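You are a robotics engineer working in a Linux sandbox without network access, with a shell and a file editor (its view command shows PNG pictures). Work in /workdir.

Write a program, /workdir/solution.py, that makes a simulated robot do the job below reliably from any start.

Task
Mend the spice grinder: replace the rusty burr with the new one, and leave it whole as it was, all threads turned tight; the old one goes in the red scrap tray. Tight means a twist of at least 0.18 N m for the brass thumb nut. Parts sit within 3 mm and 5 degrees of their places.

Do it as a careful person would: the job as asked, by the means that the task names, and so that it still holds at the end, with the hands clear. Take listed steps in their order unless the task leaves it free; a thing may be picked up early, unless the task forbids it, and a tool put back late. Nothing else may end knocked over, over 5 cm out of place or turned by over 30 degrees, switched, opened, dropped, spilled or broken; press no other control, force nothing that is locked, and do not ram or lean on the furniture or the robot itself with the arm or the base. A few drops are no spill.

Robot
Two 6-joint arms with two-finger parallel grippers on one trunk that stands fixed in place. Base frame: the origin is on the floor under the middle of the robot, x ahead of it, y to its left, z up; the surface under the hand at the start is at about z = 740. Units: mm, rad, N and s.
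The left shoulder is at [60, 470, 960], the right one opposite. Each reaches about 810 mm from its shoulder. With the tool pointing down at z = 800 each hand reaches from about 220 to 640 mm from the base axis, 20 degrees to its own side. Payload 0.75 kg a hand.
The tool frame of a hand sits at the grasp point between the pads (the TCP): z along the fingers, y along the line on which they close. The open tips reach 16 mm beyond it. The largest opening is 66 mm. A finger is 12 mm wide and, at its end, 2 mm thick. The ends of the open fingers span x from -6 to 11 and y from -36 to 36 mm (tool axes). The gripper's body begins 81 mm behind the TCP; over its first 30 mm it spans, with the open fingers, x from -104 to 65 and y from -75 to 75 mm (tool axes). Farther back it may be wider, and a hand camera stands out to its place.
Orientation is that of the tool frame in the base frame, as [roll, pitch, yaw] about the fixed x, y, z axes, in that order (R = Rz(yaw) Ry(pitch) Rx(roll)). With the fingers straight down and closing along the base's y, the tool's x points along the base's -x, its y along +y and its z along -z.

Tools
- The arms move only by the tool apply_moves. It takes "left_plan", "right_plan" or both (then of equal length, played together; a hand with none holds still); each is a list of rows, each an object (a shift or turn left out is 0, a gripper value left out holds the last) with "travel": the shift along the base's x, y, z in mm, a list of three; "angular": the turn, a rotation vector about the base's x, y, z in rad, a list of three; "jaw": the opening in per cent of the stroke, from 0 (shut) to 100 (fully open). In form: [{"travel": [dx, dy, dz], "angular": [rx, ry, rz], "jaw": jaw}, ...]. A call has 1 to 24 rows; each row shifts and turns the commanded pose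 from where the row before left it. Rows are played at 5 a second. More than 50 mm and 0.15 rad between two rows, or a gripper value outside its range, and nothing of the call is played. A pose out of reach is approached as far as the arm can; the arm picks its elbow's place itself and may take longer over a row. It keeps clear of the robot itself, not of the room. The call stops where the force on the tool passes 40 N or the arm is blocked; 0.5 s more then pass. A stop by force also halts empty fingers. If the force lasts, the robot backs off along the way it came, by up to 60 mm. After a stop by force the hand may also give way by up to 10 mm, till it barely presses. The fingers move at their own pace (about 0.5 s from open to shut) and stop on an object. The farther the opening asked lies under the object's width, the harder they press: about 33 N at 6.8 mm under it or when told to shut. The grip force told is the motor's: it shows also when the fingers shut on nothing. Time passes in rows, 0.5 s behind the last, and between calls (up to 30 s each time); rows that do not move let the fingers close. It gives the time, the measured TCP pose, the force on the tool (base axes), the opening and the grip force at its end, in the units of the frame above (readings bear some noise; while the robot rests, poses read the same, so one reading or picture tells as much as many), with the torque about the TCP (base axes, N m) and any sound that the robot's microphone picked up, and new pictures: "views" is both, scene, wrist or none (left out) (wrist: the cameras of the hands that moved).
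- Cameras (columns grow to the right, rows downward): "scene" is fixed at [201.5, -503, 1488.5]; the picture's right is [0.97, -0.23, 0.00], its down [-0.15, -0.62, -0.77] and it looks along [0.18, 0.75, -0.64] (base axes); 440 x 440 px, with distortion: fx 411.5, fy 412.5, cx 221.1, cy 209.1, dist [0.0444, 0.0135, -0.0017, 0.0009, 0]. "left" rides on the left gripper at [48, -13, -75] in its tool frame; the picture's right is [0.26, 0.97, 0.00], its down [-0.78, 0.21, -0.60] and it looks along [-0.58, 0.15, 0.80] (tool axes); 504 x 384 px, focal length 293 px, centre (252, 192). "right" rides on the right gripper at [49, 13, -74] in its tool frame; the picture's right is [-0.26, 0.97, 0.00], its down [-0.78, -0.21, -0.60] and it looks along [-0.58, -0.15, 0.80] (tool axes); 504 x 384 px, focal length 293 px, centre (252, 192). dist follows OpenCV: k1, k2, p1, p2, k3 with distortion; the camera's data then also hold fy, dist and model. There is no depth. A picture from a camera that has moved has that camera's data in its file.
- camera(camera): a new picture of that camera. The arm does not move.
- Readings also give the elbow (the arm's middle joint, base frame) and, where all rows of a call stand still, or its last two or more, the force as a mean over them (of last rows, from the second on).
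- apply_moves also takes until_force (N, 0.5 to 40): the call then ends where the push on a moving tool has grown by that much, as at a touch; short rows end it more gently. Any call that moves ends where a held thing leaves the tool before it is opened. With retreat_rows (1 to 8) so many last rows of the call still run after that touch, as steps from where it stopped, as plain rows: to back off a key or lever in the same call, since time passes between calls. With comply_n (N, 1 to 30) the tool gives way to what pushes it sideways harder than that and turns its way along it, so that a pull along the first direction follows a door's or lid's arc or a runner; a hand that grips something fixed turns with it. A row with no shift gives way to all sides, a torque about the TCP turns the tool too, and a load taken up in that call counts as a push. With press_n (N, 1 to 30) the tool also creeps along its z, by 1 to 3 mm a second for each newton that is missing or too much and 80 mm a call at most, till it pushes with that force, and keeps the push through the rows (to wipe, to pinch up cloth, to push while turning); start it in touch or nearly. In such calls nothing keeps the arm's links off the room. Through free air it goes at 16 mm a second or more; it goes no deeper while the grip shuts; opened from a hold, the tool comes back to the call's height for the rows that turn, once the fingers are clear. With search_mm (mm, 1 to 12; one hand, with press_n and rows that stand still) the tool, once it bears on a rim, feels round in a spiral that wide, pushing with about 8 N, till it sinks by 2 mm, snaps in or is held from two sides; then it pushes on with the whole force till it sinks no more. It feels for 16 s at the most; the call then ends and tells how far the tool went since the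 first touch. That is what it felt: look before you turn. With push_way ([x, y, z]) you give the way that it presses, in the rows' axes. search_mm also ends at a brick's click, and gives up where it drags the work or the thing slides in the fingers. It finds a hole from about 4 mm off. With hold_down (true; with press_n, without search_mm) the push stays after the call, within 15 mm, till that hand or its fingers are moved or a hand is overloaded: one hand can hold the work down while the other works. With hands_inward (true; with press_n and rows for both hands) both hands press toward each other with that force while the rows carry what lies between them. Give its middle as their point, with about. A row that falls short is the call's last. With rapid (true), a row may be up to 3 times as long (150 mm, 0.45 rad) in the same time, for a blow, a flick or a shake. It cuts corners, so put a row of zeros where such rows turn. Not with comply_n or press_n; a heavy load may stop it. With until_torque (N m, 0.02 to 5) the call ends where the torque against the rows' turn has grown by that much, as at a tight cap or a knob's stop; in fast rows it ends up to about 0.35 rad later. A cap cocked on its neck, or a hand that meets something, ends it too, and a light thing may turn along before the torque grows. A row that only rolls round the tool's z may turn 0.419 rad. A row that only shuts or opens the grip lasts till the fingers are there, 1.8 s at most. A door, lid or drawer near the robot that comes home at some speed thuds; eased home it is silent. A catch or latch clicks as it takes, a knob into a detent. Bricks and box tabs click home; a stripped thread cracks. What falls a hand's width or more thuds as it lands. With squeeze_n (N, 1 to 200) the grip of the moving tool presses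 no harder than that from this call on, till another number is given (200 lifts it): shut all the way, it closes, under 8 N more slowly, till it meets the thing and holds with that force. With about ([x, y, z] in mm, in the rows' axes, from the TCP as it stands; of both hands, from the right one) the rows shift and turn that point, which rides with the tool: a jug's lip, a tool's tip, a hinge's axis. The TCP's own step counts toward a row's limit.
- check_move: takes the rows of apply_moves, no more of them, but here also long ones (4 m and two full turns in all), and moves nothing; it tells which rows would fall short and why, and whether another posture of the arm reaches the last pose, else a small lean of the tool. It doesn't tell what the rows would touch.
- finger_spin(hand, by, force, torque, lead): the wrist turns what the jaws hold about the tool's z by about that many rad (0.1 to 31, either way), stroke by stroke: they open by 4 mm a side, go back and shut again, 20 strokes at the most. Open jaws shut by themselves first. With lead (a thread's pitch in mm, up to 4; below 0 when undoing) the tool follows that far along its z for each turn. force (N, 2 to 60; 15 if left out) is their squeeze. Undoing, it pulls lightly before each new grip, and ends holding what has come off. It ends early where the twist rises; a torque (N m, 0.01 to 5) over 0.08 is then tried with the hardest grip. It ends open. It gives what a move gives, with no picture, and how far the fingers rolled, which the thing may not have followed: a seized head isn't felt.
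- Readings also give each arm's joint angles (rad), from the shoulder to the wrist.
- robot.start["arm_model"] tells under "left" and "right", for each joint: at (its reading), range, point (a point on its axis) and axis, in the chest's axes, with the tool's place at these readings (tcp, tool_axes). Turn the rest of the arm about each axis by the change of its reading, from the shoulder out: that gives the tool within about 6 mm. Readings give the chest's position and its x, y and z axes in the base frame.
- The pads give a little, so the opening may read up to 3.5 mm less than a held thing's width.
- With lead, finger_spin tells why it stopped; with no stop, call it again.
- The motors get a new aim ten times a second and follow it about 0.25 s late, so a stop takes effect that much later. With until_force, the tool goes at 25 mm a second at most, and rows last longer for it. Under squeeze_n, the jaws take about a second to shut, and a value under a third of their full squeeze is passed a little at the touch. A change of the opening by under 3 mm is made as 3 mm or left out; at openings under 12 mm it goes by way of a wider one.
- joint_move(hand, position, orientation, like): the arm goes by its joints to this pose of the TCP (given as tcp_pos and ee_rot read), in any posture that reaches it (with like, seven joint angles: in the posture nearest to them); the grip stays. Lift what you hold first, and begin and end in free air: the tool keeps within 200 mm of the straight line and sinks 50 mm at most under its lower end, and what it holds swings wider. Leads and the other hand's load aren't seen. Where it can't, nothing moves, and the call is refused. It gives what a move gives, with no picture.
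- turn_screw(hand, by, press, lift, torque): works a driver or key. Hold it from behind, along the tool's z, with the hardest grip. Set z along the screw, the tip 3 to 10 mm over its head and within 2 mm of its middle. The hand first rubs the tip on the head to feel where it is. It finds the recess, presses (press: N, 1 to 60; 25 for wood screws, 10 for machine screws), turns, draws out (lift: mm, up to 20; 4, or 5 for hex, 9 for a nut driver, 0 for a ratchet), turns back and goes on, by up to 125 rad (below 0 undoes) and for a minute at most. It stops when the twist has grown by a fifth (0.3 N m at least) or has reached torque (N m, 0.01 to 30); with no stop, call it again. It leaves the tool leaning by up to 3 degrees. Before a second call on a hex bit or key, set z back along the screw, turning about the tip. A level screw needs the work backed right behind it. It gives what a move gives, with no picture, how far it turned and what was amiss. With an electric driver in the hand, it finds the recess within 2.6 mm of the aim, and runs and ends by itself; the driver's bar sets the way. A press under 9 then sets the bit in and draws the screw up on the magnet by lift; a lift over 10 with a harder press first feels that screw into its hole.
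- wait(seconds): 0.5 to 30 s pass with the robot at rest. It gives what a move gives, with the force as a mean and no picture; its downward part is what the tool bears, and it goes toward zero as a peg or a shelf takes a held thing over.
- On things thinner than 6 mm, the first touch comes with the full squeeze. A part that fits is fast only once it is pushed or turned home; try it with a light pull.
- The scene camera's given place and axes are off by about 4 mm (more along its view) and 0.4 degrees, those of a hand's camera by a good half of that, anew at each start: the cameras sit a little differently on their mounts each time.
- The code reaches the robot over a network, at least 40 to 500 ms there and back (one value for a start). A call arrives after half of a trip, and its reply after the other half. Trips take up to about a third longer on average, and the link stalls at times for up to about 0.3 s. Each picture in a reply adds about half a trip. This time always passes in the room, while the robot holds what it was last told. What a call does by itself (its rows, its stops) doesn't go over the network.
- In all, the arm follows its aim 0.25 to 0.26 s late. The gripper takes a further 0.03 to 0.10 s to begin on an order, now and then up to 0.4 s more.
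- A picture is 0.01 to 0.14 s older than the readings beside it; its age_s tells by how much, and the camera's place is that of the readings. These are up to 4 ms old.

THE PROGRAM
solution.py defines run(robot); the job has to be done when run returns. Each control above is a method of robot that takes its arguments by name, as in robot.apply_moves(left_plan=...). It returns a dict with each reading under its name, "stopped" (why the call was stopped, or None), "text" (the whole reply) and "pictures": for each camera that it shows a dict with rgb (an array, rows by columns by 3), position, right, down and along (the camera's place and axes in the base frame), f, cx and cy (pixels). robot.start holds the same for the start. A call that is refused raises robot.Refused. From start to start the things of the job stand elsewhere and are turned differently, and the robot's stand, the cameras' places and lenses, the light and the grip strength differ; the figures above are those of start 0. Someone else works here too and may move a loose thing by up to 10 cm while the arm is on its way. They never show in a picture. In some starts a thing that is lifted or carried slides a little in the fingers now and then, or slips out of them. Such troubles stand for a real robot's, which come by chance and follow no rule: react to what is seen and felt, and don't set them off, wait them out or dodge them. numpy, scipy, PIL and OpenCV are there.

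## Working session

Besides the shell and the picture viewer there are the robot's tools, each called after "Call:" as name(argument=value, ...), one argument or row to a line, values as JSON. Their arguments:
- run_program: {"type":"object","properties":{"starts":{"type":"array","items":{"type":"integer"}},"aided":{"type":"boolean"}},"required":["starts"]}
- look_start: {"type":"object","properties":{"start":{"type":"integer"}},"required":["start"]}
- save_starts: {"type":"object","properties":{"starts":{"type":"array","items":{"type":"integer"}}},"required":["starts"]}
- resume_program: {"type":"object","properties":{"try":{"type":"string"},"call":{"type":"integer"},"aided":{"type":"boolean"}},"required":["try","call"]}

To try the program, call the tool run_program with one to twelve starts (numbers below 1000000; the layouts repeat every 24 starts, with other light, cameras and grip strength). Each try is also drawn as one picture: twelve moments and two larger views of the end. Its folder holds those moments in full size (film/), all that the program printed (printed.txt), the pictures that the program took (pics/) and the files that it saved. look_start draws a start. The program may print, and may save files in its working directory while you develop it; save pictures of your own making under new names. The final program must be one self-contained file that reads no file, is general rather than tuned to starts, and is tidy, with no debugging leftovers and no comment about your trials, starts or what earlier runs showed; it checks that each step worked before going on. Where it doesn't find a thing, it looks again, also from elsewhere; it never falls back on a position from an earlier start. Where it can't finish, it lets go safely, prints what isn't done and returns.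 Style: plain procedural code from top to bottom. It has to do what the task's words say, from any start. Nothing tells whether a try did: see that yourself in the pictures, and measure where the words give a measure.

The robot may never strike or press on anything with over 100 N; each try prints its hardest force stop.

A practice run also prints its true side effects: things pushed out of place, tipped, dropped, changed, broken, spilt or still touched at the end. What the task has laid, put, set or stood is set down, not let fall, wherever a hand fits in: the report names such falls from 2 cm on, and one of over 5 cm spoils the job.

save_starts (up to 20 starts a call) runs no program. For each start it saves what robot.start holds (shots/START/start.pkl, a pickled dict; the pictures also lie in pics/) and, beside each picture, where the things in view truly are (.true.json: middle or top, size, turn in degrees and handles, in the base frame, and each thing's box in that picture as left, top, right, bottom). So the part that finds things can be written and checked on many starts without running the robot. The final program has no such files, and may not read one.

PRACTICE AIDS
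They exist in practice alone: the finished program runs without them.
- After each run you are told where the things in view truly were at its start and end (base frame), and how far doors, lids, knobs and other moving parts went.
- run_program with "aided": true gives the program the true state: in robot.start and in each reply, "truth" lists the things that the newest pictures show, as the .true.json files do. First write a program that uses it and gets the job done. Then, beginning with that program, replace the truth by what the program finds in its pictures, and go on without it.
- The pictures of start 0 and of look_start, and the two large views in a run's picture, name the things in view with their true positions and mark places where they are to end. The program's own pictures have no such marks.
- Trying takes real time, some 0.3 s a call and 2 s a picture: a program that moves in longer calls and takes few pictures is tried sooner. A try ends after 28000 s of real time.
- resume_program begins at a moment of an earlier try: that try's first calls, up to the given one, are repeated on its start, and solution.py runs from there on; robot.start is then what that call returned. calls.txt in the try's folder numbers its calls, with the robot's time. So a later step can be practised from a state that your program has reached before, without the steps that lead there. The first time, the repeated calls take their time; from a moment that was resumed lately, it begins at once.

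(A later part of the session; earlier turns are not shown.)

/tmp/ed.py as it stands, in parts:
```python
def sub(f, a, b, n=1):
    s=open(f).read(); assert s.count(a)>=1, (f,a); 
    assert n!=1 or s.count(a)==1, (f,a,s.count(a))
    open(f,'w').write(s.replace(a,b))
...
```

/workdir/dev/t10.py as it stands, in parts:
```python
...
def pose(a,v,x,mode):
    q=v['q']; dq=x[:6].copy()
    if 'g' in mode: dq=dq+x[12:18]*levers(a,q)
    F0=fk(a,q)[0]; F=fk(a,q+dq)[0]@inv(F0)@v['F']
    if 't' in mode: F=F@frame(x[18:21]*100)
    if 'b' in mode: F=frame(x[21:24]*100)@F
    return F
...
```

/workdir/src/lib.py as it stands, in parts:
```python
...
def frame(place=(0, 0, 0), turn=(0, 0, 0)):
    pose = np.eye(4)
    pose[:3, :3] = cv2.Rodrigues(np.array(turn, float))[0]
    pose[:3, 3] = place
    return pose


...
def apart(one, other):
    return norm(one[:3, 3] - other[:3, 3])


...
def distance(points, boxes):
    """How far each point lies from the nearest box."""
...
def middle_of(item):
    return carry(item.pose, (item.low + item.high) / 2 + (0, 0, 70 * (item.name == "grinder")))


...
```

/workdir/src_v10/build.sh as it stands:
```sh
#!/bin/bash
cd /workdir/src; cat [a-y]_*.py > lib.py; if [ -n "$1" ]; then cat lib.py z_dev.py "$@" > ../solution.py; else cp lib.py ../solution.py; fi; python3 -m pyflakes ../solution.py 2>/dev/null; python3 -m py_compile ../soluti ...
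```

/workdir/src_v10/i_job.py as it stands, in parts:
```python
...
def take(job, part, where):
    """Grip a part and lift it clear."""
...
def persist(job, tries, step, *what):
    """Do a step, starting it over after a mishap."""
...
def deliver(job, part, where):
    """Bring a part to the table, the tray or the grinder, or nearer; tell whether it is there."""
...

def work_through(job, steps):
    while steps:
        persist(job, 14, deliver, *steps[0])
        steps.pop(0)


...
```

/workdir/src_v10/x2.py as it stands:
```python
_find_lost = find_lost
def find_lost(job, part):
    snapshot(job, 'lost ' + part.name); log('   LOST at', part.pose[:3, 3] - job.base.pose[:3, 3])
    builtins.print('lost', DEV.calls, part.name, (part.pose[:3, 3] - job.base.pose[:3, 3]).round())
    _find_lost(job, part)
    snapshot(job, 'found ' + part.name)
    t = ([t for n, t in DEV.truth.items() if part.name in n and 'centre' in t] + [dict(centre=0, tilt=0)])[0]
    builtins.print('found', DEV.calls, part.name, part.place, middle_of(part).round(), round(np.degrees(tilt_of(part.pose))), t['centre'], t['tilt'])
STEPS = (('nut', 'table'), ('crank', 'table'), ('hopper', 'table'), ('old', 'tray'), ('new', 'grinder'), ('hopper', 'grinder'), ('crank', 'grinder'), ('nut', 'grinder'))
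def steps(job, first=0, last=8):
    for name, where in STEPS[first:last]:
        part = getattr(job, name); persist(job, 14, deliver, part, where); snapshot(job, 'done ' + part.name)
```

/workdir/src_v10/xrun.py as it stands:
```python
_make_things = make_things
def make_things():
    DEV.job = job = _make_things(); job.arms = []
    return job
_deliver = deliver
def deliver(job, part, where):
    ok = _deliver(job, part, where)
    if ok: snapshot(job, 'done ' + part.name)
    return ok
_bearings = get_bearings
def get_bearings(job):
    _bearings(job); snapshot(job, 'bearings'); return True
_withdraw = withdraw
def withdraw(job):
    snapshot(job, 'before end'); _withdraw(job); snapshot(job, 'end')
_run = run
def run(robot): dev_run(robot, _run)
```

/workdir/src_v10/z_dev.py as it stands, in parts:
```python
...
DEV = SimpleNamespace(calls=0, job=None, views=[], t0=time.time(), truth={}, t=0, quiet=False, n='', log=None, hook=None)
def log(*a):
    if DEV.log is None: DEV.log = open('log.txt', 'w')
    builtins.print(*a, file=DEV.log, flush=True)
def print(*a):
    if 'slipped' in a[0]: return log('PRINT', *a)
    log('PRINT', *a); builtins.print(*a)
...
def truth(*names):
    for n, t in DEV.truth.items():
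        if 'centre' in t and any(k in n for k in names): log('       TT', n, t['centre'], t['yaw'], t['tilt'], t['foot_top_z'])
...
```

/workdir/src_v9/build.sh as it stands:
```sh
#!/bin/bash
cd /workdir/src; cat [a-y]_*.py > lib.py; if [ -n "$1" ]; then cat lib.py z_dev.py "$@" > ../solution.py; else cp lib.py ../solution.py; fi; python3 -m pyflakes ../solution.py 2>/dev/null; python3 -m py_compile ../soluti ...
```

Call:
run_program(
  starts=[153,154,155,156,158,159,160,161,162,163,164,169],
)

```text
start 153: the program ran to its end; ended at 487 s after 249 calls; force stops 0; side effects: none; picture: runs/058_start153/film.png
truly, at the start (base frame, mm): spice grinder base middle [531.0, 301.0, 838.0], turned -85.0 degrees; new burr middle [474.0, 177.0, 758.0], turned 21.0 degrees; copper hopper middle [531.0, 301.0, 876.0], turned -85.0 degrees; grinder crank middle [535.0, 257.0, 933.0], turned -85.0 degrees; brass thumb nut middle [531.0, 301.0, 934.0], turned -85.0 degrees; rusty burr middle [531.0, 301.0, 858.0], turned -85.0 degrees
truly, at the end (base frame, mm): spice grinder base middle [531.0, 301.0, 838.0], turned -85.0 degrees; new burr middle [388.0, 202.0, 758.0], turned 26.0 degrees; copper hopper middle [342.0, 158.0, 776.0], turned -138.0 degrees; brass thumb nut middle [474.0, 461.0, 750.0], turned -11.0 degrees; rusty burr middle [442.0, -29.0, 762.0], turned -123.0 degrees; scrap top [439.0, -28.0, 744.0], turned -156.0 degrees
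the fingers did not get round the new burr; trying again
Giving up: the new burr is out of reach.
Not done: bringing the new burr to the grinder.
Not done: bringing the hopper to the grinder.
Not done: bringing the crank to the grinder.
Not done: bringing the thumb nut to the grinder.

start 154: the program ran to its end; ended at 799 s after 500 calls; force stops 0; side effects: none; picture: runs/058_start154/film.png
truly, at the start (base frame, mm): spice grinder base middle [418.0, 193.0, 838.0], turned -111.0 degrees; new burr middle [399.0, 55.0, 758.0], turned -125.0 degrees; copper hopper middle [418.0, 193.0, 876.0], turned -111.0 degrees; grinder crank middle [402.0, 152.0, 933.0], turned -111.0 degrees; brass thumb nut middle [418.0, 193.0, 934.0], turned -111.0 degrees; rusty burr middle [418.0, 193.0, 858.0], turned -111.0 degrees; scrap top [520.0, -120.0, 744.0], turned -90.0 degrees; red scrap tray middle [520.0, -120.0, 755.0], turned -90.0 degrees
truly, at the end (base frame, mm): spice grinder base middle [418.0, 193.0, 838.0], turned -111.0 degrees; new burr middle [418.0, 193.0, 858.0], turned -111.0 degrees; copper hopper middle [417.0, 193.0, 876.0], turned -110.0 degrees; grinder crank middle [402.0, 152.0, 933.0], turned -111.0 degrees; brass thumb nut middle [418.0, 193.0, 934.0], turned -108.0 degrees; rusty burr middle [518.0, -121.0, 762.0], turned 60.0 degrees; scrap top [520.0, -120.0, 744.0], turned -90.0 degrees

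start 155: the program ran to its end; ended at 793 s after 472 calls; force stops 0; side effects: none; picture: runs/058_start155/film.png
truly, at the start (base frame, mm): spice grinder base middle [514.0, 282.0, 838.0], turned -90.0 degrees; new burr middle [291.0, -8.0, 758.0], turned -26.0 degrees; copper hopper middle [514.0, 282.0, 876.0], turned -90.0 degrees; grinder crank middle [514.0, 238.0, 933.0], turned -90.0 degrees; brass thumb nut middle [514.0, 282.0, 934.0], turned -90.0 degrees; rusty burr middle [514.0, 282.0, 858.0], turned -90.0 degrees; scrap top [513.0, 19.0, 744.0], turned -65.0 degrees
truly, at the end (base frame, mm): spice grinder base middle [514.0, 282.0, 838.0], turned -90.0 degrees; new burr middle [514.0, 282.0, 858.0], turned 0.0 degrees; copper hopper middle [515.0, 282.0, 876.0], turned -90.0 degrees; grinder crank middle [514.0, 238.0, 933.0], turned -91.0 degrees; brass thumb nut middle [514.0, 282.0, 934.0], turned -65.0 degrees; rusty burr middle [509.0, 19.0, 762.0], turned -124.0 degrees

start 156: the program ran to its end; ended at 846 s after 484 calls; force stops 0; side effects: none; picture: runs/058_start156/film.png
truly, at the start (base frame, mm): spice grinder base middle [448.0, 149.0, 838.0], turned -90.0 degrees; new burr middle [401.0, 10.0, 758.0], turned -31.0 degrees; copper hopper middle [448.0, 149.0, 876.0], turned -90.0 degrees; grinder crank middle [448.0, 105.0, 933.0], turned -90.0 degrees; brass thumb nut middle [448.0, 149.0, 934.0], turned -90.0 degrees; rusty burr middle [448.0, 149.0, 858.0], turned -90.0 degrees; scrap top [470.0, -120.0, 744.0], turned -90.0 degrees; red scrap tray middle [470.0, -120.0, 755.0], turned -90.0 degrees
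truly, at the end (base frame, mm): spice grinder base middle [435.0, 139.0, 838.0], turned -101.0 degrees; new burr middle [435.0, 140.0, 858.0], turned -11.0 degrees; copper hopper middle [434.0, 140.0, 876.0], turned -101.0 degrees; grinder crank middle [426.0, 97.0, 933.0], turned -102.0 degrees; brass thumb nut middle [435.0, 139.0, 934.0], turned -31.0 degrees; rusty burr middle [471.0, -121.0, 762.0], turned -120.0 degrees; scrap top [470.0, -120.0, 744.0], turned -90.0 degrees

start 158: the program ran to its end; ended at 1282 s after 717 calls; force stops 0; side effects: none; picture: runs/058_start158/film.png
truly, at the start (base frame, mm): spice grinder base middle [473.0, 247.0, 838.0], turned -97.0 degrees; new burr middle [382.0, 25.0, 758.0], turned 74.0 degrees; copper hopper middle [473.0, 247.0, 876.0], turned -97.0 degrees; grinder crank middle [467.0, 203.0, 933.0], turned -97.0 degrees; brass thumb nut middle [473.0, 247.0, 934.0], turned -97.0 degrees; rusty burr middle [473.0, 247.0, 858.0], turned -97.0 degrees; scrap top [470.0, -220.0, 744.0], turned -90.0 degrees; red scrap tray middle [470.0, -220.0, 755.0], turned -90.0 degrees
truly, at the end (base frame, mm): spice grinder base middle [472.0, 246.0, 838.0], turned -97.0 degrees; new burr middle [472.0, 247.0, 858.0], turned 82.0 degrees; copper hopper middle [472.0, 247.0, 876.0], turned -98.0 degrees; grinder crank middle [467.0, 203.0, 933.0], turned -98.0 degrees; brass thumb nut middle [472.0, 246.0, 934.0], turned 39.0 degrees; rusty burr middle [470.0, -222.0, 762.0], turned 59.0 degrees; scrap top [470.0, -220.0, 744.0], turned -90.0 degrees
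the thumb nut slipped out of the fingers; trying again
the rusty burr slipped out of the fingers; trying again
the fingers did not get round the thumb nut; trying again
the fingers did not get round the thumb nut; trying again
the fingers did not get round the thumb nut; trying again
the thumb nut slipped out of the fingers; trying again

start 159: the program ran to its end; ended at 873 s after 524 calls; force stops 0; side effects: none; picture: runs/058_start159/film.png
truly, at the start (base frame, mm): spice grinder base middle [420.0, 157.0, 838.0], turned -137.0 degrees; new burr middle [319.0, 20.0, 758.0], turned -77.0 degrees; copper hopper middle [420.0, 157.0, 876.0], turned -137.0 degrees; grinder crank middle [387.0, 127.0, 933.0], turned -137.0 degrees; brass thumb nut middle [420.0, 157.0, 934.0], turned -137.0 degrees; rusty burr middle [420.0, 157.0, 858.0], turned -137.0 degrees; scrap top [520.0, -120.0, 744.0], turned -90.0 degrees; red scrap tray middle [520.0, -120.0, 755.0], turned -90.0 degrees
truly, at the end (base frame, mm): spice grinder base middle [420.0, 157.0, 838.0], turned -137.0 degrees; new burr middle [419.0, 157.0, 858.0], turned -49.0 degrees; copper hopper middle [419.0, 158.0, 876.0], turned -138.0 degrees; grinder crank middle [387.0, 128.0, 933.0], turned -138.0 degrees; brass thumb nut middle [420.0, 157.0, 934.0], turned -127.0 degrees; rusty burr middle [518.0, -121.0, 762.0], turned -30.0 degrees

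start 160: the program ran to its end; ended at 873 s after 504 calls; force stops 0; side effects: none; picture: runs/058_start160/film.png
truly, at the start (base frame, mm): spice grinder base middle [511.0, 160.0, 838.0], turned -108.0 degrees; new burr middle [506.0, 14.0, 758.0], turned 44.0 degrees; copper hopper middle [511.0, 160.0, 876.0], turned -108.0 degrees; grinder crank middle [498.0, 118.0, 933.0], turned -108.0 degrees; brass thumb nut middle [511.0, 160.0, 934.0], turned -108.0 degrees; rusty burr middle [511.0, 160.0, 858.0], turned -108.0 degrees; scrap top [403.0, -195.0, 744.0], turned -15.0 degrees; red scrap tray middle [403.0, -195.0, 755.0], turned -15.0 degrees
truly, at the end (base frame, mm): spice grinder base middle [511.0, 160.0, 838.0], turned -108.0 degrees; new burr middle [511.0, 160.0, 858.0], turned -18.0 degrees; copper hopper middle [510.0, 160.0, 876.0], turned -108.0 degrees; grinder crank middle [498.0, 119.0, 933.0], turned -109.0 degrees; brass thumb nut middle [511.0, 160.0, 934.0], turned -112.0 degrees; rusty burr middle [401.0, -198.0, 762.0], turned -136.0 degrees; scrap top [403.0, -195.0, 744.0], turned -15.0 degrees

start 161: the program ran to its end; ended at 774 s after 491 calls; force stops 0; side effects: none; picture: runs/058_start161/film.png
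truly, at the start (base frame, mm): spice grinder base middle [484.0, 281.0, 838.0], turned -18.0 degrees; new burr middle [420.0, -74.0, 758.0], turned 92.0 degrees; copper hopper middle [484.0, 281.0, 876.0], turned -18.0 degrees; grinder crank middle [526.0, 267.0, 933.0], turned -18.0 degrees; brass thumb nut middle [484.0, 281.0, 934.0], turned -18.0 degrees; rusty burr middle [484.0, 281.0, 858.0], turned -18.0 degrees; scrap top [411.0, 69.0, 744.0], turned -103.0 degrees; red scrap tray middle [411.0, 69.0, 755.0], turned -103.0 degrees
truly, at the end (base frame, mm): spice grinder base middle [484.0, 281.0, 838.0], turned -18.0 degrees; new burr middle [484.0, 281.0, 858.0], turned 162.0 degrees; copper hopper middle [484.0, 280.0, 876.0], turned -19.0 degrees; grinder crank middle [525.0, 266.0, 933.0], turned -20.0 degrees; brass thumb nut middle [484.0, 281.0, 934.0], turned -53.0 degrees; rusty burr middle [412.0, 67.0, 762.0], turned -43.0 degrees; scrap top [411.0, 69.0, 744.0], turned -103.0 degrees

start 162: the program ran to its end; ended at 836 s after 512 calls; force stops 0; side effects: none; picture: runs/058_start162/film.png
truly, at the start (base frame, mm): spice grinder base middle [434.0, 87.0, 838.0], turned -122.0 degrees; new burr middle [536.0, -54.0, 758.0], turned 108.0 degrees; copper hopper middle [434.0, 87.0, 876.0], turned -122.0 degrees; grinder crank middle [411.0, 49.0, 933.0], turned -121.0 degrees; brass thumb nut middle [434.0, 87.0, 934.0], turned -122.0 degrees; rusty burr middle [434.0, 87.0, 858.0], turned -122.0 degrees; scrap top [520.0, -220.0, 744.0], turned -90.0 degrees
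truly, at the end (base frame, mm): spice grinder base middle [434.0, 87.0, 838.0], turned -122.0 degrees; new burr middle [434.0, 87.0, 858.0], turned 147.0 degrees; copper hopper middle [433.0, 87.0, 876.0], turned -122.0 degrees; grinder crank middle [411.0, 50.0, 933.0], turned -122.0 degrees; brass thumb nut middle [434.0, 87.0, 934.0], turned -91.0 degrees; rusty burr middle [519.0, -222.0, 762.0], turned -31.0 degrees; scrap top [520.0, -220.0, 744.0], turned -90.0 degrees

start 163: the program ran to its end; ended at 739 s after 463 calls; force stops 0; side effects: none; picture: runs/058_start163/film.png
truly, at the start (base frame, mm): spice grinder base middle [538.0, 287.0, 838.0], turned -124.0 degrees; new burr middle [481.0, 137.0, 758.0], turned -91.0 degrees; copper hopper middle [538.0, 287.0, 876.0], turned -124.0 degrees; grinder crank middle [514.0, 251.0, 933.0], turned -124.0 degrees; brass thumb nut middle [538.0, 287.0, 934.0], turned -124.0 degrees; rusty burr middle [538.0, 287.0, 858.0], turned -124.0 degrees; scrap top [506.0, -1.0, 744.0], turned 7.0 degrees
truly, at the end (base frame, mm): spice grinder base middle [538.0, 287.0, 838.0], turned -124.0 degrees; new burr middle [539.0, 287.0, 858.0], turned -32.0 degrees; copper hopper middle [539.0, 287.0, 876.0], turned -124.0 degrees; grinder crank middle [514.0, 251.0, 933.0], turned -125.0 degrees; brass thumb nut middle [538.0, 287.0, 934.0], turned -23.0 degrees; rusty burr middle [508.0, -4.0, 762.0], turned -143.0 degrees; scrap top [506.0, -1.0, 744.0], turned 7.0 degrees

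start 164: the program ran to its end; ended at 906 s after 539 calls; force stops 0; side effects: none; picture: runs/058_start164/film.png
truly, at the start (base frame, mm): spice grinder base middle [396.0, 62.0, 838.0], turned -142.0 degrees; new burr middle [537.0, -82.0, 758.0], turned -112.0 degrees; copper hopper middle [396.0, 62.0, 876.0], turned -142.0 degrees; grinder crank middle [362.0, 35.0, 933.0], turned -142.0 degrees; brass thumb nut middle [396.0, 62.0, 934.0], turned -142.0 degrees; rusty burr middle [396.0, 62.0, 858.0], turned -142.0 degrees; scrap top [463.0, -229.0, 744.0], turned 98.0 degrees; red scrap tray middle [463.0, -229.0, 755.0], turned 98.0 degrees
truly, at the end (base frame, mm): spice grinder base middle [396.0, 62.0, 838.0], turned -142.0 degrees; new burr middle [396.0, 62.0, 858.0], turned -142.0 degrees; copper hopper middle [396.0, 63.0, 876.0], turned -141.0 degrees; grinder crank middle [362.0, 36.0, 933.0], turned -143.0 degrees; brass thumb nut middle [396.0, 62.0, 934.0], turned -113.0 degrees; rusty burr middle [460.0, -231.0, 762.0], turned -52.0 degrees; scrap top [463.0, -229.0, 744.0], turned 98.0 degrees

start 169: the program ran to its end; ended at 913 s after 512 calls; force stops 0; side effects: none; picture: runs/058_start169/film.png
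truly, at the start (base frame, mm): spice grinder base middle [425.0, 40.0, 838.0], turned -70.0 degrees; new burr middle [347.0, -268.0, 758.0], turned -156.0 degrees; copper hopper middle [425.0, 40.0, 876.0], turned -70.0 degrees; grinder crank middle [440.0, -1.0, 933.0], turned -70.0 degrees; brass thumb nut middle [425.0, 40.0, 934.0], turned -70.0 degrees; rusty burr middle [425.0, 40.0, 858.0], turned -70.0 degrees; scrap top [527.0, -164.0, 744.0], turned 147.0 degrees; red scrap tray middle [527.0, -164.0, 755.0], turned 147.0 degrees
truly, at the end (base frame, mm): spice grinder base middle [425.0, 39.0, 838.0], turned -70.0 degrees; new burr middle [425.0, 40.0, 858.0], turned -160.0 degrees; copper hopper middle [424.0, 40.0, 876.0], turned -70.0 degrees; grinder crank middle [439.0, -2.0, 933.0], turned -71.0 degrees; brass thumb nut middle [425.0, 39.0, 934.0], turned -102.0 degrees; rusty burr middle [526.0, -165.0, 762.0], turned -91.0 degrees; scrap top [527.0, -164.0, 744.0], turned 147.0 degrees
```

View /workdir/runs/058_start153/film.png

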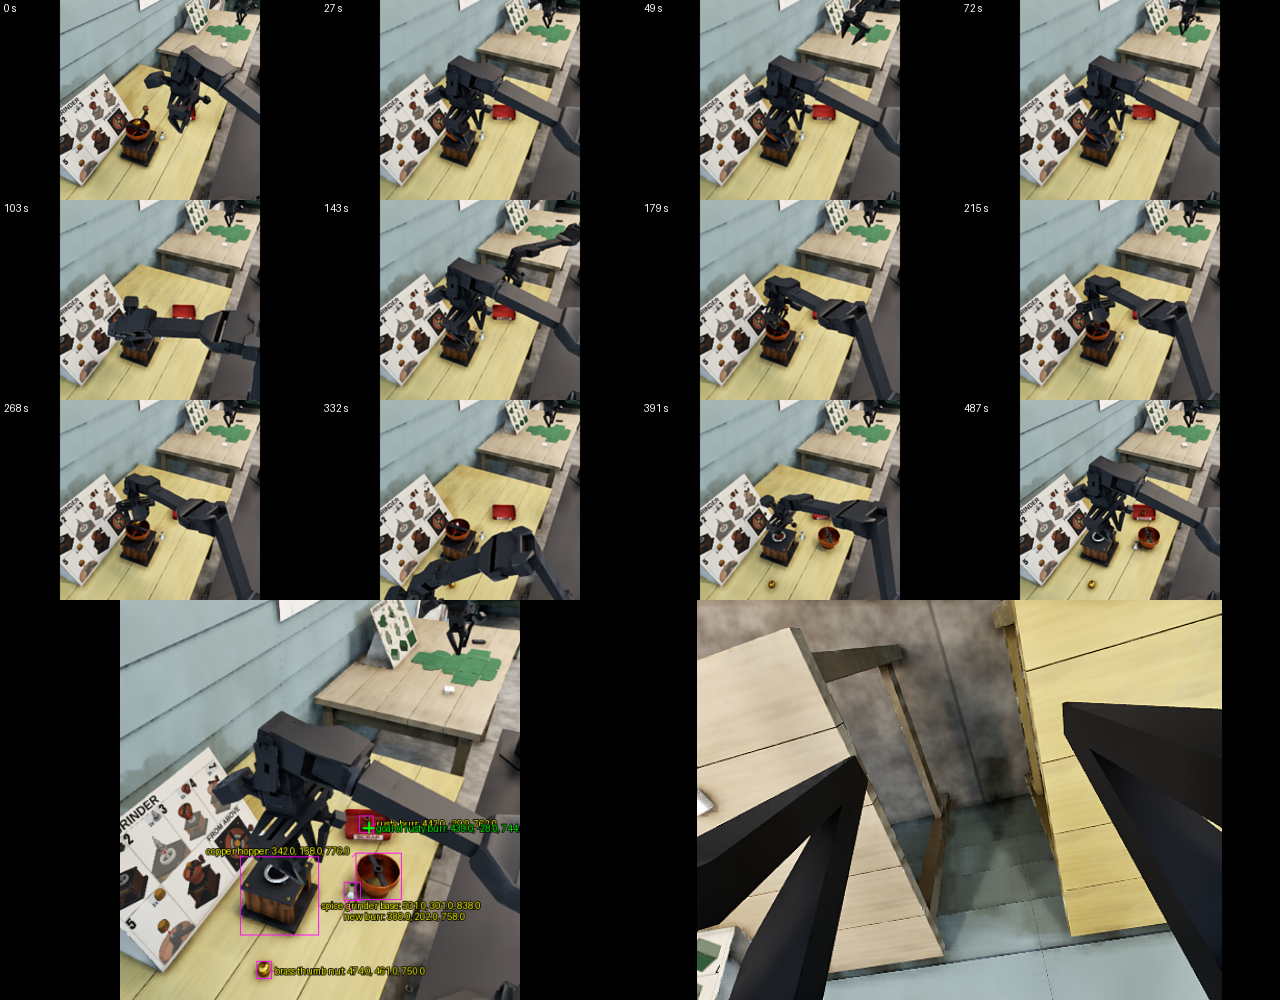

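```bash
cd /workdir; cp solution.py /tmp/solution_058.py; rm -rf src_v10; cp -r src src_v10; ls runs/058_start153 runs/058_start153/pics | tail -40; tail -30 runs/058_start153/calls.txt | cut -c1-160; cat src/e_plan.py
```

```text
130_left.json
130_left.png
139_left.json
139_left.png
148_left.json
148_left.png
157_left.json
157_left.png
164_left.json
164_left.png
183_left.json
183_left.png
188_left.json
188_left.png
206_left.json
206_left.png
213_left.json
213_left.png
231_left.json
231_left.png
236_left.json
236_left.png
244_left.json
244_left.png
251_left.json
251_left.png
256_left.json
256_left.png
264_left.json
264_left.png
271_left.json
271_left.png
275_left.json
275_left.png
279_left.json
279_left.png
283_left.json
283_left.png
286_left.json
286_left.png
220 431.7 s apply_moves
221 433.2 s apply_moves
222 434.5 s apply_moves
223 436.0 s apply_moves
224 438.1 s apply_moves
225 439.0 s apply_moves
226 439.3 s camera
227 441.3 s apply_moves
228 443.0 s apply_moves
229 448.8 s apply_moves
230 449.8 s apply_moves
231 450.8 s joint_move
232 451.8 s apply_moves
233 452.0 s camera
234 454.7 s apply_moves
235 457.3 s apply_moves
236 458.4 s apply_moves
237 458.6 s camera
238 462.6 s apply_moves
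239 463.6 s apply_moves
240 463.9 s camera
241 469.9 s apply_moves
242 471.8 s apply_moves
243 472.8 s apply_moves
244 473.1 s camera
245 478.6 s apply_moves
246 479.5 s apply_moves
247 479.8 s camera
248 483.1 s apply_moves
249 486.7 s apply_moves
# ---------------------------------------------------------------- keeping clear of things

def obstacles(job, but=()):
    """Boxes round the things that stand about, as (pose, low, high)."""
    boxes = [(item.pose, item.low, item.high) for item in job.things
             if item.pose is not None and item.place not in ("hand", "lost")
             and item.name not in but]
    if job.base.pose is not None and "shaft" not in but:
        boxes.append((job.base.pose, (-6, -6, 100), (6, 6, STUD_TOP)))
    return boxes


def distance(points, boxes):
    """How far each point lies from the nearest box."""
    far = np.full(len(points), 1e3)
    for pose, low, high in boxes:
        local = carry(inv(pose), points)
        far = np.minimum(far, norm(local - np.clip(local, low, high), axis=1))
    return far


def room_at(job, points):
    """How far the points lie inside the part of the table that is known to be free."""
    index = np.round((points[:, :2] - GRID[0, 0, :2]) / 5).astype(int)
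    return job.room[tuple(np.clip(index, 0, np.array(job.room.shape) - 1).T)]


def clearance(job, arm, pose, width, but=()):
    """The least gap round the fingers, the gripper and the forearm, taken as balls.

    Whatever stands beyond the free part of the table is taken to rise steeply from its edge.
    """
    balls = [(x, side * (width / 2 + y), z, radius) for x, y, z, radius
             in ((3, 1, 12, 5), (2, 4, -2, 9), (0, 9, -20, 14), (0, 17, -45, 20))
             for side in (-1, 1)]
    balls += [(x, y, -96, 17) for x in np.linspace(-89, 50, 7) for y in np.linspace(-60, 60, 6)]
    balls = np.array(balls + [(*arm.camera[:3, 3], 24), (0, 0, -140, 50), (0, 0, -WRIST, 50)])
    points = carry(pose, balls[:, :3])
    elbow = carry(forward(arm, solve(arm, pose), 2) @ inv(arm.end), arm.points[2])
    points = np.vstack([points, np.linspace(points[-1], elbow, 8)])
    height = points[:, 2] - TABLE
    beyond = np.where((points[:, 0] > 400) & (height < 300),
                      0.9 * room_at(job, points) + 0.45 * height, np.inf)
    height[:4] = np.inf             # the fingertips may go down to the table
    gaps = np.minimum.reduce([distance(points, obstacles(job, but)), height, beyond])
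    return (gaps - np.r_[balls[:, 3], [35] * 8]).min()


def passes(job, arm, pose):
    """Whether the arm and what it holds keep well clear of things in this pose."""
    if arm.held:
        bulk = list(product(*np.linspace(arm.held.low, arm.held.high, 5).T))
        if distance(carry(pose @ arm.grip, bulk), obstacles(job)).min() < 17:
            return False
    return clearance(job, arm, pose, arm.width) > 12


def travel(job, arm, goal):
    """Go to a pose over whatever stands in the way, with a held part no higher than need be."""
    start = tool(arm)
    floor = (min if arm.held else max)(start[2, 3], goal[2, 3])
    ends = [within_reach(arm, raised(pose, floor - pose[2, 3])) for pose in (start, goal)]
    poses = ends[:1] + [forward(arm, angles)
                        for angles in course(arm, *ends, 25 if arm.held else 40)]
    lifts = np.zeros(len(poses))
    for index, pose in enumerate(poses):
        while (floor + lifts[index] < TABLE + 340
               and not passes(job, arm, raised(pose, lifts[index]))):
            lifts[index] += 15
    lifts[[0, -1]] = start[2, 3] - floor, goal[2, 3] - floor
    spots = np.array(poses)[:, :2, 3]
    lifts = [(lifts - 2 * np.maximum(0, norm(spots - spot, axis=1) - 40)).max() for spot in spots]
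    path = [raised(pose, lift) for pose, lift in zip(poses, lifts)]
    move(arm, *[pose for pose in path if min(apart(pose, start), apart(pose, goal)) > 5], goal)
    if arm.stopped or apart(tool(arm), within_reach(arm, goal)) > 40:
        raise Trouble(f"the {arm.name} arm was stopped on its way")


def outlook(arm, swing=0.0, radius=300.0):
    """A high pose from which the hand's camera overlooks a sector of the table."""
    way = -arm.side * swing
    place = arm.points[1][:2] + radius * np.array([np.cos(way), np.sin(way)])
    return pointing_down((*place, TABLE + 480 - 0.3 * radius), way, -0.17 * (radius < 400))


def use(job, arm):
    """Clear the other arm out of the way of this one."""
    for other in job.arms:
        if other is not arm and apart(tool(other), outlook(other)) > 40:
            travel(job, other, outlook(other))


def viewpoint(job, arm, point, near, swing=0.0, roll=0.0, pitch=0.0):
    """A pose from which the camera sees a point, as near and as steep as reach allows."""
    for away, more in product((near, near + 70, near + 140, near + 220), (0, 0.2, 0.4, 0.6, 0.8)):
        pose = pointing_down(point, bearing(arm, point) + swing, max(pitch, more))
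        pose = pose @ frame(turn=(0, 0, roll)) @ frame((0.17 * away, 0, -away))
        if reachable(arm, pose) and clearance(job, arm, pose, STROKE) > 30:
            return pose
    return None
```

```bash
cd /workdir; cat src/f_find.py
```

```text
# ---------------------------------------------------------------- finding things

def middle_of(item):
    return carry(item.pose, (item.low + item.high) / 2 + (0, 0, 70 * (item.name == "grinder")))


def group_of(job, item):
    return grinder(job) if item is job.base else [item]


def shift_group(group, motion):
    for item in group:
        item.pose = motion @ item.pose


def rest_of(job, group):
    names = [item.name for item in group]
    return scene_of(item for item in job.things if item.name not in names and item.place != "lost")


def rest(job, item, lie, level):
    """Take a thing to lie so on the table, at the place and yaw of the pose level."""
    pose, item.lie = upright((*level[:2, 3], TABLE), yaw_of(level)) @ lie.pose, lie
    if item.pose is None:
        for part in group_of(job, item):
            part.pose = raised(np.eye(4), 0 if part is item else part.seat)
    shift_group(group_of(job, item), pose @ inv(item.pose))


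def level_of(item):
    return item.pose @ inv(item.lie.pose)


def lies_of(item):
    return item.lies if item.place == "lost" else [item.lie]


def match_lying(job, view, item, lie, middle, span, hidden):
    """Lay a thing near a point, placed and turned to match a picture best; give the score."""
    rest(job, item, lie, frame(turn=(0, 0, yaw_of(level_of(item)))))
    rest(job, item, lie, frame(middle - middle_of(item)) @ level_of(item))
    count = 24 // lie.folds
    for steps, reach in ((np.arange(count) - count // 2, span), ((0, -1 / 3, 1 / 3), 6)):
        scene, middle, tries = scene_of(group_of(job, item)), middle_of(item), []
        for step in steps:
            turn = turned_about(middle, (0, 0, step * np.pi / 12))
            shift, score = match(view, moved(scene, turn), middle, reach, hidden)
            if item is job.nut:
                score += 0.4 * nut_marks(view, shift @ turn @ item.pose)
            tries.append((score, shift @ turn @ level_of(item)))
        score, level = max(tries, key=lambda one: one[0])
        rest(job, item, lie, level)
    return score


def fit_lying(job, view, item, turn):
    """Fit a thing on the table to a picture; give the share of its edges that agree."""
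    group = group_of(job, item)
    level = (1, 0.005, 0.005) if job.main else (20, 0.06, 0.06)
    motion, share = fit(view, scene_of(group), rest_of(job, group), frame(middle_of(item)),
                        (10, 10, *level, turn))
    shift_group(group, motion)
    return share


def locate(job, view, item, wide=False):
    """Correct the pose of a thing on the table from a picture; tell whether it was seen.

    In doubt, a thing that has not been gripped since it stood upright is taken to stand so still.
    """
    known, middle, tries = (item.lie, level_of(item)), middle_of(item), []
    if not wide:
        rest(job, item, *known)
        if fit_lying(job, view, item, 0.02 if item is job.base else 0.2) > item.sure:
            return True
    hidden = silhouettes(view, rest_of(job, group_of(job, item)))
    for lie in lies_of(item):
        score = match_lying(job, view, item, lie, middle, 120, hidden)
        share = fit_lying(job, view, item, 0.1)
        if score + share > 1.1 and room_at(job, middle_of(item)[None]) > 5:
            likely = item.stood and tilt_of(lie.pose) < 0.1
            tries.append((score + 0.2 * share + 0.1 * likely, lie, level_of(item)))
    rest(job, item, *(max(tries, key=lambda one: one[0])[1:] if tries else known))
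    return bool(tries)


def tints(view):
    """Masks of a picture by kind of colour, judged against the table's own colour."""
    usual = view.table + 4
    red, green, blue = cv2.split((cv2.GaussianBlur(view.rgb, (3, 3), 0) + 4) / usual)
    warmth, blueness = red / green, 2 * blue / (red + green)
    grey = (usual[0] + usual[1]) / (2 * usual[2])
    masks = {
        "table": (abs(warmth - 1) < 0.17) & (abs(green - 1) < 0.42) & (blueness > 0.65)
        & (blueness < 0.45 + 0.55 * grey),
        "lit table": (abs(warmth - 1) < 0.07) & (abs(green - 1) < 0.42)
        & (abs(blueness - 1) < 0.17),
        "red": warmth > 2.4, "copper": warmth > 1.45, "iron": (green < 0.5) & (warmth < 1.3),
        "brass": (blueness < 0.65) & (warmth < 1.6),
        "steel": (blueness > 0.3 + 0.7 * grey) & (green > 0.4),
    }
    return {name: mask & ~view.mask for name, mask in masks.items()}


def map_room(job, views):
    """Note how deep each spot lies in the part of the table that is bare or under known things."""
    def seen(tint):
        return np.max([cv2.remap(tints(view)[tint].astype(np.uint8), np.float32(pixels(view, GRID)),
                                 None, cv2.INTER_NEAREST) for view in views], axis=0)

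    lit = seen("lit table")
    known = distance(GRID.reshape(-1, 3), obstacles(job)).reshape(lit.shape) < 25
    _, areas = cv2.connectedComponents(
        cv2.morphologyEx(lit | known, cv2.MORPH_OPEN, np.ones((11, 11))))
    largest = areas == np.bincount(areas[areas > 0]).argmax()
    top = cv2.fillConvexPoly(0 * lit, cv2.convexHull(cv2.findNonZero(lit & largest)), 1)
    bare = np.pad(top & (seen("table") | known), 10)
    for operation, size in ((cv2.MORPH_OPEN, 5), (cv2.MORPH_CLOSE, 9), (cv2.MORPH_OPEN, 13)):
        bare = cv2.morphologyEx(bare, operation, np.ones((size, size)))
    inside, outside = (cv2.distanceTransform(mask, cv2.DIST_L2, 5) for mask in (bare, 1 - bare))
    job.room = 5 * (inside - outside)[10:-10, 10:-10]


def sightings(job, views, item):
    """Where and how the pictures may show a thing to lie, the likeliest first."""
    size, found = (item.high - item.low)[:2].prod() ** 0.5, []
    if item.pose is None:
        rest(job, item, item.lie, np.eye(4))
    known, lies = (item.lie, level_of(item)), lies_of(item)
    rest(job, item, *known)
    height = middle_of(item)[2]
    for view in views:
        masks, taken = tints(view), silhouettes(view, rest_of(job, group_of(job, item)))
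        blobs = (masks[item.tint] & ~taken).astype(np.uint8)
        blobs = cv2.morphologyEx(blobs, cv2.MORPH_OPEN, np.ones((2, 2)))
        blobs = cv2.morphologyEx(blobs, cv2.MORPH_CLOSE, np.ones((5, 5)))
        _, _, shapes, centres = cv2.connectedComponentsWithStats(blobs)
        for (left, top, width, tall, area), centre in zip(shapes[1:], centres[1:]):
            place = on_level(view, centre, height)
            across = size * view.focal / carry(inv(view.eye), place)[2]
            around = masks["table"][max(top - 8, 0):top + tall + 8,
                                    max(left - 8, 0):left + width + 8]
            if (0.04 < area / across ** 2 < 2 and 180 < place[0] < 760 and abs(place[1]) < 800
                    and around.sum() > 2 * (width + tall) and room_at(job, place[None]) > 5):
                for lie in lies:
                    score = match_lying(job, view, item, lie, place, 0.5 * across + 4, taken)
                    found.append((score, lie, level_of(item)))
    rest(job, item, *known)

    def merit(one):
        return 3 * one[0] + sum(score - 0.3 for score, _, level in found
                                if apart(level, one[2]) < 30)

    found, best = [one for one in found if one[0] > 0.35], []
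    for _, lie, level in sorted(found, key=merit, reverse=True):
        if all(apart(level, other) > 40 for _, other in best):
            best.append((lie, level))
    return best


def survey(job, round_):
    """Overlook the table with both hands, from other places in each round."""
    views = []
    for arm in job.arms:
        use(job, arm)
        radius = (300, 440, 370)[round_ % 3]
        for swing in ((1.05, 0.52, 0), (1.15, 0.8, 0.45, 0.05), (1.25, 0.9, 0.3, -0.3))[round_ % 3]:
            travel(job, arm, outlook(arm, swing, radius))
            views.append(steady_look(arm))
    return views


def steady_look(arm):
    play(arm, [arm.aim])
    return look(arm)


def nearest_arm(job, point):
    return min(job.arms, key=lambda arm: norm(np.asarray(point)[:2] - arm.points[1][:2]))


def look_at(job, arm, point, near, swings=(0, 0.6, -0.6), roll=0.0):
    """A picture of a point from the first of some sides that can be reached, if any can."""
    for swing in swings:
        pose = viewpoint(job, arm, point, near, swing, roll)
        if pose is not None:
            use(job, arm)
            travel(job, arm, pose)
            return steady_look(arm)
    return None


def inspect(job, item):
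    """Look at a thing from near by; tell whether it is there."""
    middle = middle_of(item)
    view = look_at(job, nearest_arm(job, middle), middle, 60 + norm(item.high) * 0.9)
    return view is not None and locate(job, view, item, wide=True)


def search(job, item, views=()):
    """Find a thing: in the given pictures, round the place where it was, or anywhere."""
    if item.pose is not None:
        last = np.r_[middle_of(item)[:2], TABLE]
        views = [look_at(job, nearest_arm(job, last), last, 280, roll=roll)
                 for roll in (0, 1.4, -1.4)]
        views = [view for view in views if view]
        if (item is job.base and views and locate(job, views[0], item, wide=True)
                and inspect(job, item)):
            return
    for round_ in range(4):
        known = item.pose is not None and (item.lie, level_of(item))
        for lie, level in sightings(job, views, item)[:4]:
            rest(job, item, lie, level)
            if inspect(job, item):
                return
        if known:
            rest(job, item, *known)
        if round_ < 3:
            views = survey(job, round_ + 1)
    raise DeadEnd(f"the {item.name} was not found")


def spot_loose_nut(job):
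    """Where the nut's middle is on the grinder, if it lies loose on the ring or the plate."""
    spots = np.array([(x, y, 125 if np.hypot(x, y) < 32 else 113)
                      for x, y in product(range(-60, 61), repeat=2) if np.hypot(x, y) > 17])
    votes = np.zeros(len(spots))
    for roll in (2.1, 0, -2.1):
        view = look_at(job, job.main, middle_of(job.base), 180, roll=roll)
        if view and locate(job, view, job.base):
            brass = cv2.GaussianBlur(np.float32(tints(view)["brass"]), (0, 0), 8)
            shown = np.float32(pixels(view, carry(job.base.pose, spots[None])))
            votes += cv2.remap(brass, shown, None, cv2.INTER_LINEAR)[0]
    return spots[votes.argmax()] if votes.max() > 0.7 else None


# ---------------------------------------------------------------- gauging the arms

def gauge_camera(arm, views):
    """Find where the camera sits from the outline of the open fingers."""
    view = SimpleNamespace(**vars(views[0]))
    view.rgb = np.sort([one.rgb for one in views], axis=0)[-1]
    view.eye, view.mask = arm.camera, np.zeros_like(view.mask)
    fingers = [block("black", finger_corners(view.width, side, FINGER)) for side in (-1, 1)]
    shift = np.zeros(3)
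    for reach in (18, 10, 5, 3):
        edges = find_edges(view, [(fingers, frame(shift))], [], reach)
        if edges:
            edges.points = edges.points - shift
            plain = edges.points[:, 2] > np.where(edges.points[:, 0] > 3, -20, -40)
            shift = refine(lambda v: misses(view, edges, frame(v))[plain], shift, np.full(3, 3.0),
                           reach / 6, 1.0)
    arm.mount[:3] = arm.seen_mount = -shift


def gauge_arms(job, views):
    """Fit the joints' offsets, the cameras' mounts and the grinder's pose to views of it."""
    def apply(values):
        for arm, own in zip(job.arms, values[3:].reshape(2, 12)):
            arm.offsets, arm.mount = own[:6], own[6:] + np.r_[arm.seen_mount, 0, 0, 0]
        for view in views:
            view.eye = tool(view.arm, view) @ camera_on(view.arm)
        return anchor @ upright((*values[:2], 0), values[2])

    def all_misses(values):
        pose = apply(values)
        return np.concatenate([misses(view, view.edges, pose) for view in views])

    anchor = upright((*job.base.pose[:2, 3], TABLE), yaw_of(job.base.pose))
    values = np.concatenate([np.zeros(3)] + [
        np.r_[arm.offsets, arm.mount - np.r_[arm.seen_mount, 0, 0, 0]] for arm in job.arms])
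    joints, mount = [0.02, 0.008, 0.008, 0.04, 0.03, 0.05], [0.5] * 3 + [0.004] * 3
    spread = np.r_[50, 50, 0.5, joints, mount, joints, mount]
    for scale in (20, 3, 1):
        values = refine(all_misses, values, spread, scale, 0.05)
    shift_group(grinder(job), apply(values) @ inv(job.base.pose))
    return np.median(abs(all_misses(values)))


def circle_grinder(job, main):
    """Pictures of the grinder from several sides, with both hands."""
    views = []
    for arm in sorted(job.arms, key=lambda one: one is main):
        use(job, arm)
        sides = [(0, -1.4, 0), (0.7, 0, 0.5), (0, 0, 0), (-0.7, 0, 0.5), (0, 1.4, 0)]
        if arm is main:
            sides = [(0, -2.3, 0), (0.8, 0, 0.6), (0, 0, 0), (-0.8, 0, 0.6), (0, 1.2, 0),
                     (0, 2.3, 0)]
        for swing, roll, pitch in sides:
            pose = viewpoint(job, arm, middle_of(job.base), 150, swing, roll, pitch)
            if pose is not None:
                travel(job, arm, pose)
                views.append(steady_look(arm))
    return views


def trace_grinder(job, view):
    """Note the grinder's edges in a picture; tell how well it matches at each of its turns."""
    place_camera(view)
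    scene, middle = scene_of(grinder(job)), middle_of(job.base)
    shift = match(view, scene, middle, 70)[0]
    motion, share = fit(view, moved(scene, shift), [], frame(carry(shift, middle)),
                        (30, 30, 30, 0.1, 0.1, 0.2), (12, 8, 5, 3, 2))
    scene, pose = moved(scene, motion @ shift), motion @ shift @ job.base.pose
    view.edges = find_edges(view, scene, [], 2) if share > 0.3 else None
    if view.edges:
        view.edges.points = carry(inv(pose), view.edges.points)
    return np.array([match(view, moved(scene, pose @ turn @ inv(pose)),
                           carry(pose, (0, 0, 120)), 4)[1] for turn in TURNS])


def calibrate(job):
    """Gauge the arms on the grinder, and make sure which way its crank points."""
    main = nearest_arm(job, job.base.pose[:3, 3])
    views = circle_grinder(job, main)
    for _ in range(3):
        votes, traced, miss = np.zeros(len(TURNS)), [], np.inf
        for view in views[::-1]:
            votes += trace_grinder(job, view)
            if view.edges:
                traced.append(view)
                miss = gauge_arms(job, traced)
        if votes.argmax() == 0:
            break
        shift_group(grinder(job), job.base.pose @ TURNS[votes.argmax()] @ inv(job.base.pose))
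    counts = [sum(view.arm is arm for view in traced) for arm in job.arms]
    if votes.argmax() or miss > 1.5 or min(counts) < 1 or sum(counts) < 6:
        raise Trouble("the arms could not be gauged on the grinder")
    job.main = main
    job.base.lie.folds = 4      # without its crank, only the nearest quarter turn is to be sought


def get_bearings(job):
    views = survey(job, 0)
    for arm in job.arms:
        gauge_camera(arm, [view for view in views if view.arm is arm])
    for view in views:
        place_camera(view)
    search(job, job.base, views)
    calibrate(job)
    for view in views:
        place_camera(view)
    for item in (job.tray, job.new):
        search(job, item, views)
        map_room(job, views)
    return True
```

View /workdir/runs/058_start156/film.png

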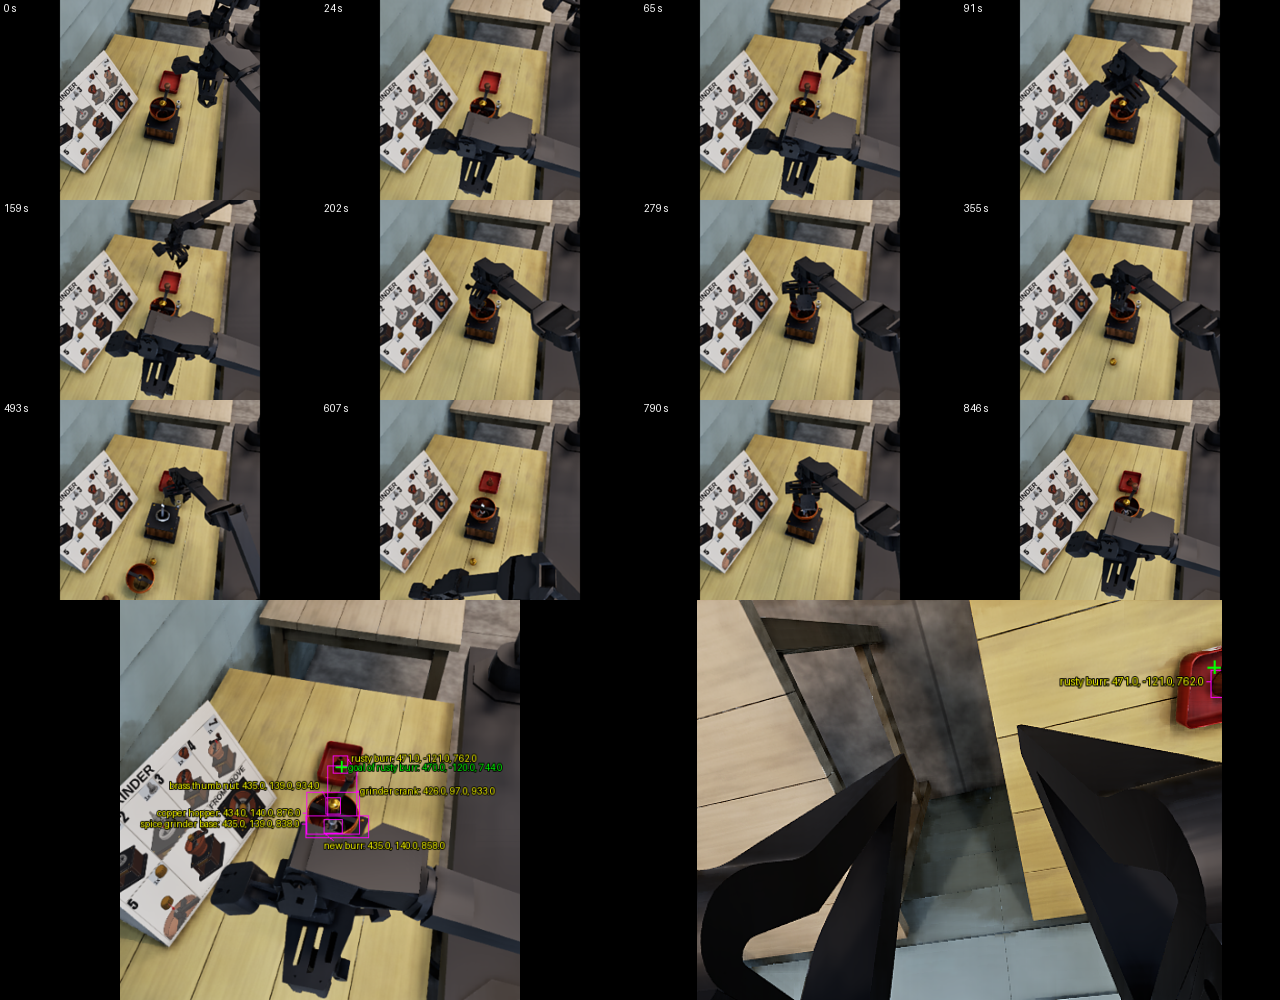

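```bash
cd /workdir/src; python3 - <<'E'
exec(open('/tmp/ed.py').read())
sub('i_job.py', '''def work_through(job, steps):
    while steps:
        persist(job, 14, deliver, *steps[0])
        steps.pop(0)
''', '''def move_aside(job, part, spot):
    """Bring a part from a spot to another place on the table; tell whether it is there."""
    if part.place == "table" and apart(part.pose, spot) < 30:
        take(job, part, "table")
    return deliver(job, part, "table") and apart(part.pose, spot) > 30


def make_room(job, part):
    """Move away the parts that stand close round one on the table; tell whether there are any."""
    if part.place not in ("table", "lost"):
        return False
    near = [item for item in job.things if item.lies and item is not part and item.place == "table"
            and distance(middle_of(part)[None], [(item.pose, item.low, item.high)]) < 80]
    for item in near:
        print(f"the {item.name} is in the way of the {part.name}; moving it aside")
        job.blocked.append(frame(item.pose[:3, 3]))
        persist(job, 14, move_aside, item, item.pose)
    return bool(near)


def work_through(job, steps):
    while steps:
        try:
            persist(job, 14, deliver, *steps[0])
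        except DeadEnd:
            if not make_room(job, steps[0][0]):
                raise
            persist(job, 14, deliver, *steps[0])
        steps.pop(0)
''')
E
cat > xbase.py <<'E'
_view_of2 = view_of
def view_of(arm, picture):
    v = _view_of2(arm, picture)
    b = DEV.truth.get('spice grinder base')
    if b:
        now = np.r_[b['centre'][:2], b['yaw']]
        if not hasattr(DEV, 'b') or abs(now - DEV.b).max() > 0.9:
            log('   BASE', DEV.calls, now); builtins.print('base', DEV.calls, now); DEV.b = now
    return v
E
./build.sh xbase.py x2.py xrun.py
```

```text
(no output)
```

Call:
run_program(
  starts=[153,156,157],
  aided=true,
)

```text
start 153: the program ran to its end; ended at 796 s after 456 calls; force stops 0; side effects: none; picture: runs/059_start153/film.png
truly, at the start (base frame, mm): spice grinder base middle [531.0, 301.0, 838.0], turned -85.0 degrees; new burr middle [474.0, 177.0, 758.0], turned 21.0 degrees; copper hopper middle [531.0, 301.0, 876.0], turned -85.0 degrees; grinder crank middle [535.0, 257.0, 933.0], turned -85.0 degrees; brass thumb nut middle [531.0, 301.0, 934.0], turned -85.0 degrees; rusty burr middle [531.0, 301.0, 858.0], turned -85.0 degrees
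truly, at the end (base frame, mm): spice grinder base middle [531.0, 301.0, 838.0], turned -85.0 degrees; new burr middle [531.0, 301.0, 858.0], turned -86.0 degrees; copper hopper middle [531.0, 301.0, 876.0], turned -85.0 degrees; grinder crank middle [535.0, 257.0, 933.0], turned -86.0 degrees; brass thumb nut middle [531.0, 301.0, 934.0], turned 13.0 degrees; rusty burr middle [440.0, -33.0, 762.0], turned -125.0 degrees; scrap top [439.0, -28.0, 744.0], turned -156.0 degrees
base 6 [531. 301. -85.]

start 156: the program ran to its end; ended at 807 s after 464 calls; force stops 0; side effects: none; picture: runs/059_start156/film.png
truly, at the start (base frame, mm): spice grinder base middle [448.0, 149.0, 838.0], turned -90.0 degrees; new burr middle [401.0, 10.0, 758.0], turned -31.0 degrees; copper hopper middle [448.0, 149.0, 876.0], turned -90.0 degrees; grinder crank middle [448.0, 105.0, 933.0], turned -90.0 degrees; brass thumb nut middle [448.0, 149.0, 934.0], turned -90.0 degrees; rusty burr middle [448.0, 149.0, 858.0], turned -90.0 degrees; scrap top [470.0, -120.0, 744.0], turned -90.0 degrees; red scrap tray middle [470.0, -120.0, 755.0], turned -90.0 degrees
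truly, at the end (base frame, mm): spice grinder base middle [448.0, 149.0, 838.0], turned -90.0 degrees; new burr middle [449.0, 149.0, 858.0], turned 0.0 degrees; copper hopper middle [449.0, 149.0, 876.0], turned -90.0 degrees; grinder crank middle [448.0, 106.0, 933.0], turned -90.0 degrees; brass thumb nut middle [448.0, 149.0, 934.0], turned 40.0 degrees; rusty burr middle [472.0, -122.0, 762.0], turned -120.0 degrees; scrap top [470.0, -120.0, 744.0], turned -90.0 degrees
base 7 [448. 149. -90.]

start 157: the program ran to its end; ended at 1262 s after 679 calls; force stops 1, the hardest at 40 N; side effects: none; picture: runs/059_start157/film.png
truly, at the start (base frame, mm): spice grinder base middle [389.0, 151.0, 838.0], turned -20.0 degrees; new burr middle [571.0, -124.0, 758.0], turned 47.0 degrees; copper hopper middle [389.0, 151.0, 876.0], turned -20.0 degrees; grinder crank middle [430.0, 136.0, 933.0], turned -20.0 degrees; brass thumb nut middle [389.0, 151.0, 934.0], turned -20.0 degrees; rusty burr middle [389.0, 151.0, 858.0], turned -20.0 degrees
truly, at the end (base frame, mm): spice grinder base middle [390.0, 151.0, 838.0], turned -20.0 degrees; new burr middle [389.0, 151.0, 858.0], turned 69.0 degrees; copper hopper middle [389.0, 151.0, 876.0], turned -21.0 degrees; grinder crank middle [430.0, 137.0, 933.0], turned -20.0 degrees; brass thumb nut middle [390.0, 151.0, 934.0], turned -79.0 degrees; rusty burr middle [469.0, -272.0, 762.0], turned -62.0 degrees; scrap top [470.0, -270.0, 744.0], turned -90.0 degrees
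base 6 [389. 151. -20.]
base 142 [390. 151. -20.]
the new burr does not come to rest where it should; trying again
the new burr does not come to rest where it should; trying again
the new burr does not come to rest where it should; trying again
the new burr does not come to rest where it should; trying again
the new burr does not come to rest where it should; trying again
the new burr does not come to rest where it should; trying again
the new burr does not come to rest where it should; trying again
the fingers did not get round the new burr; trying again
lost 334 new burr [  54. -236.    0.]
found 376 new burr table [ 577. -116.  758.] 0 [572.0, -121.0, 758.0] 0
```

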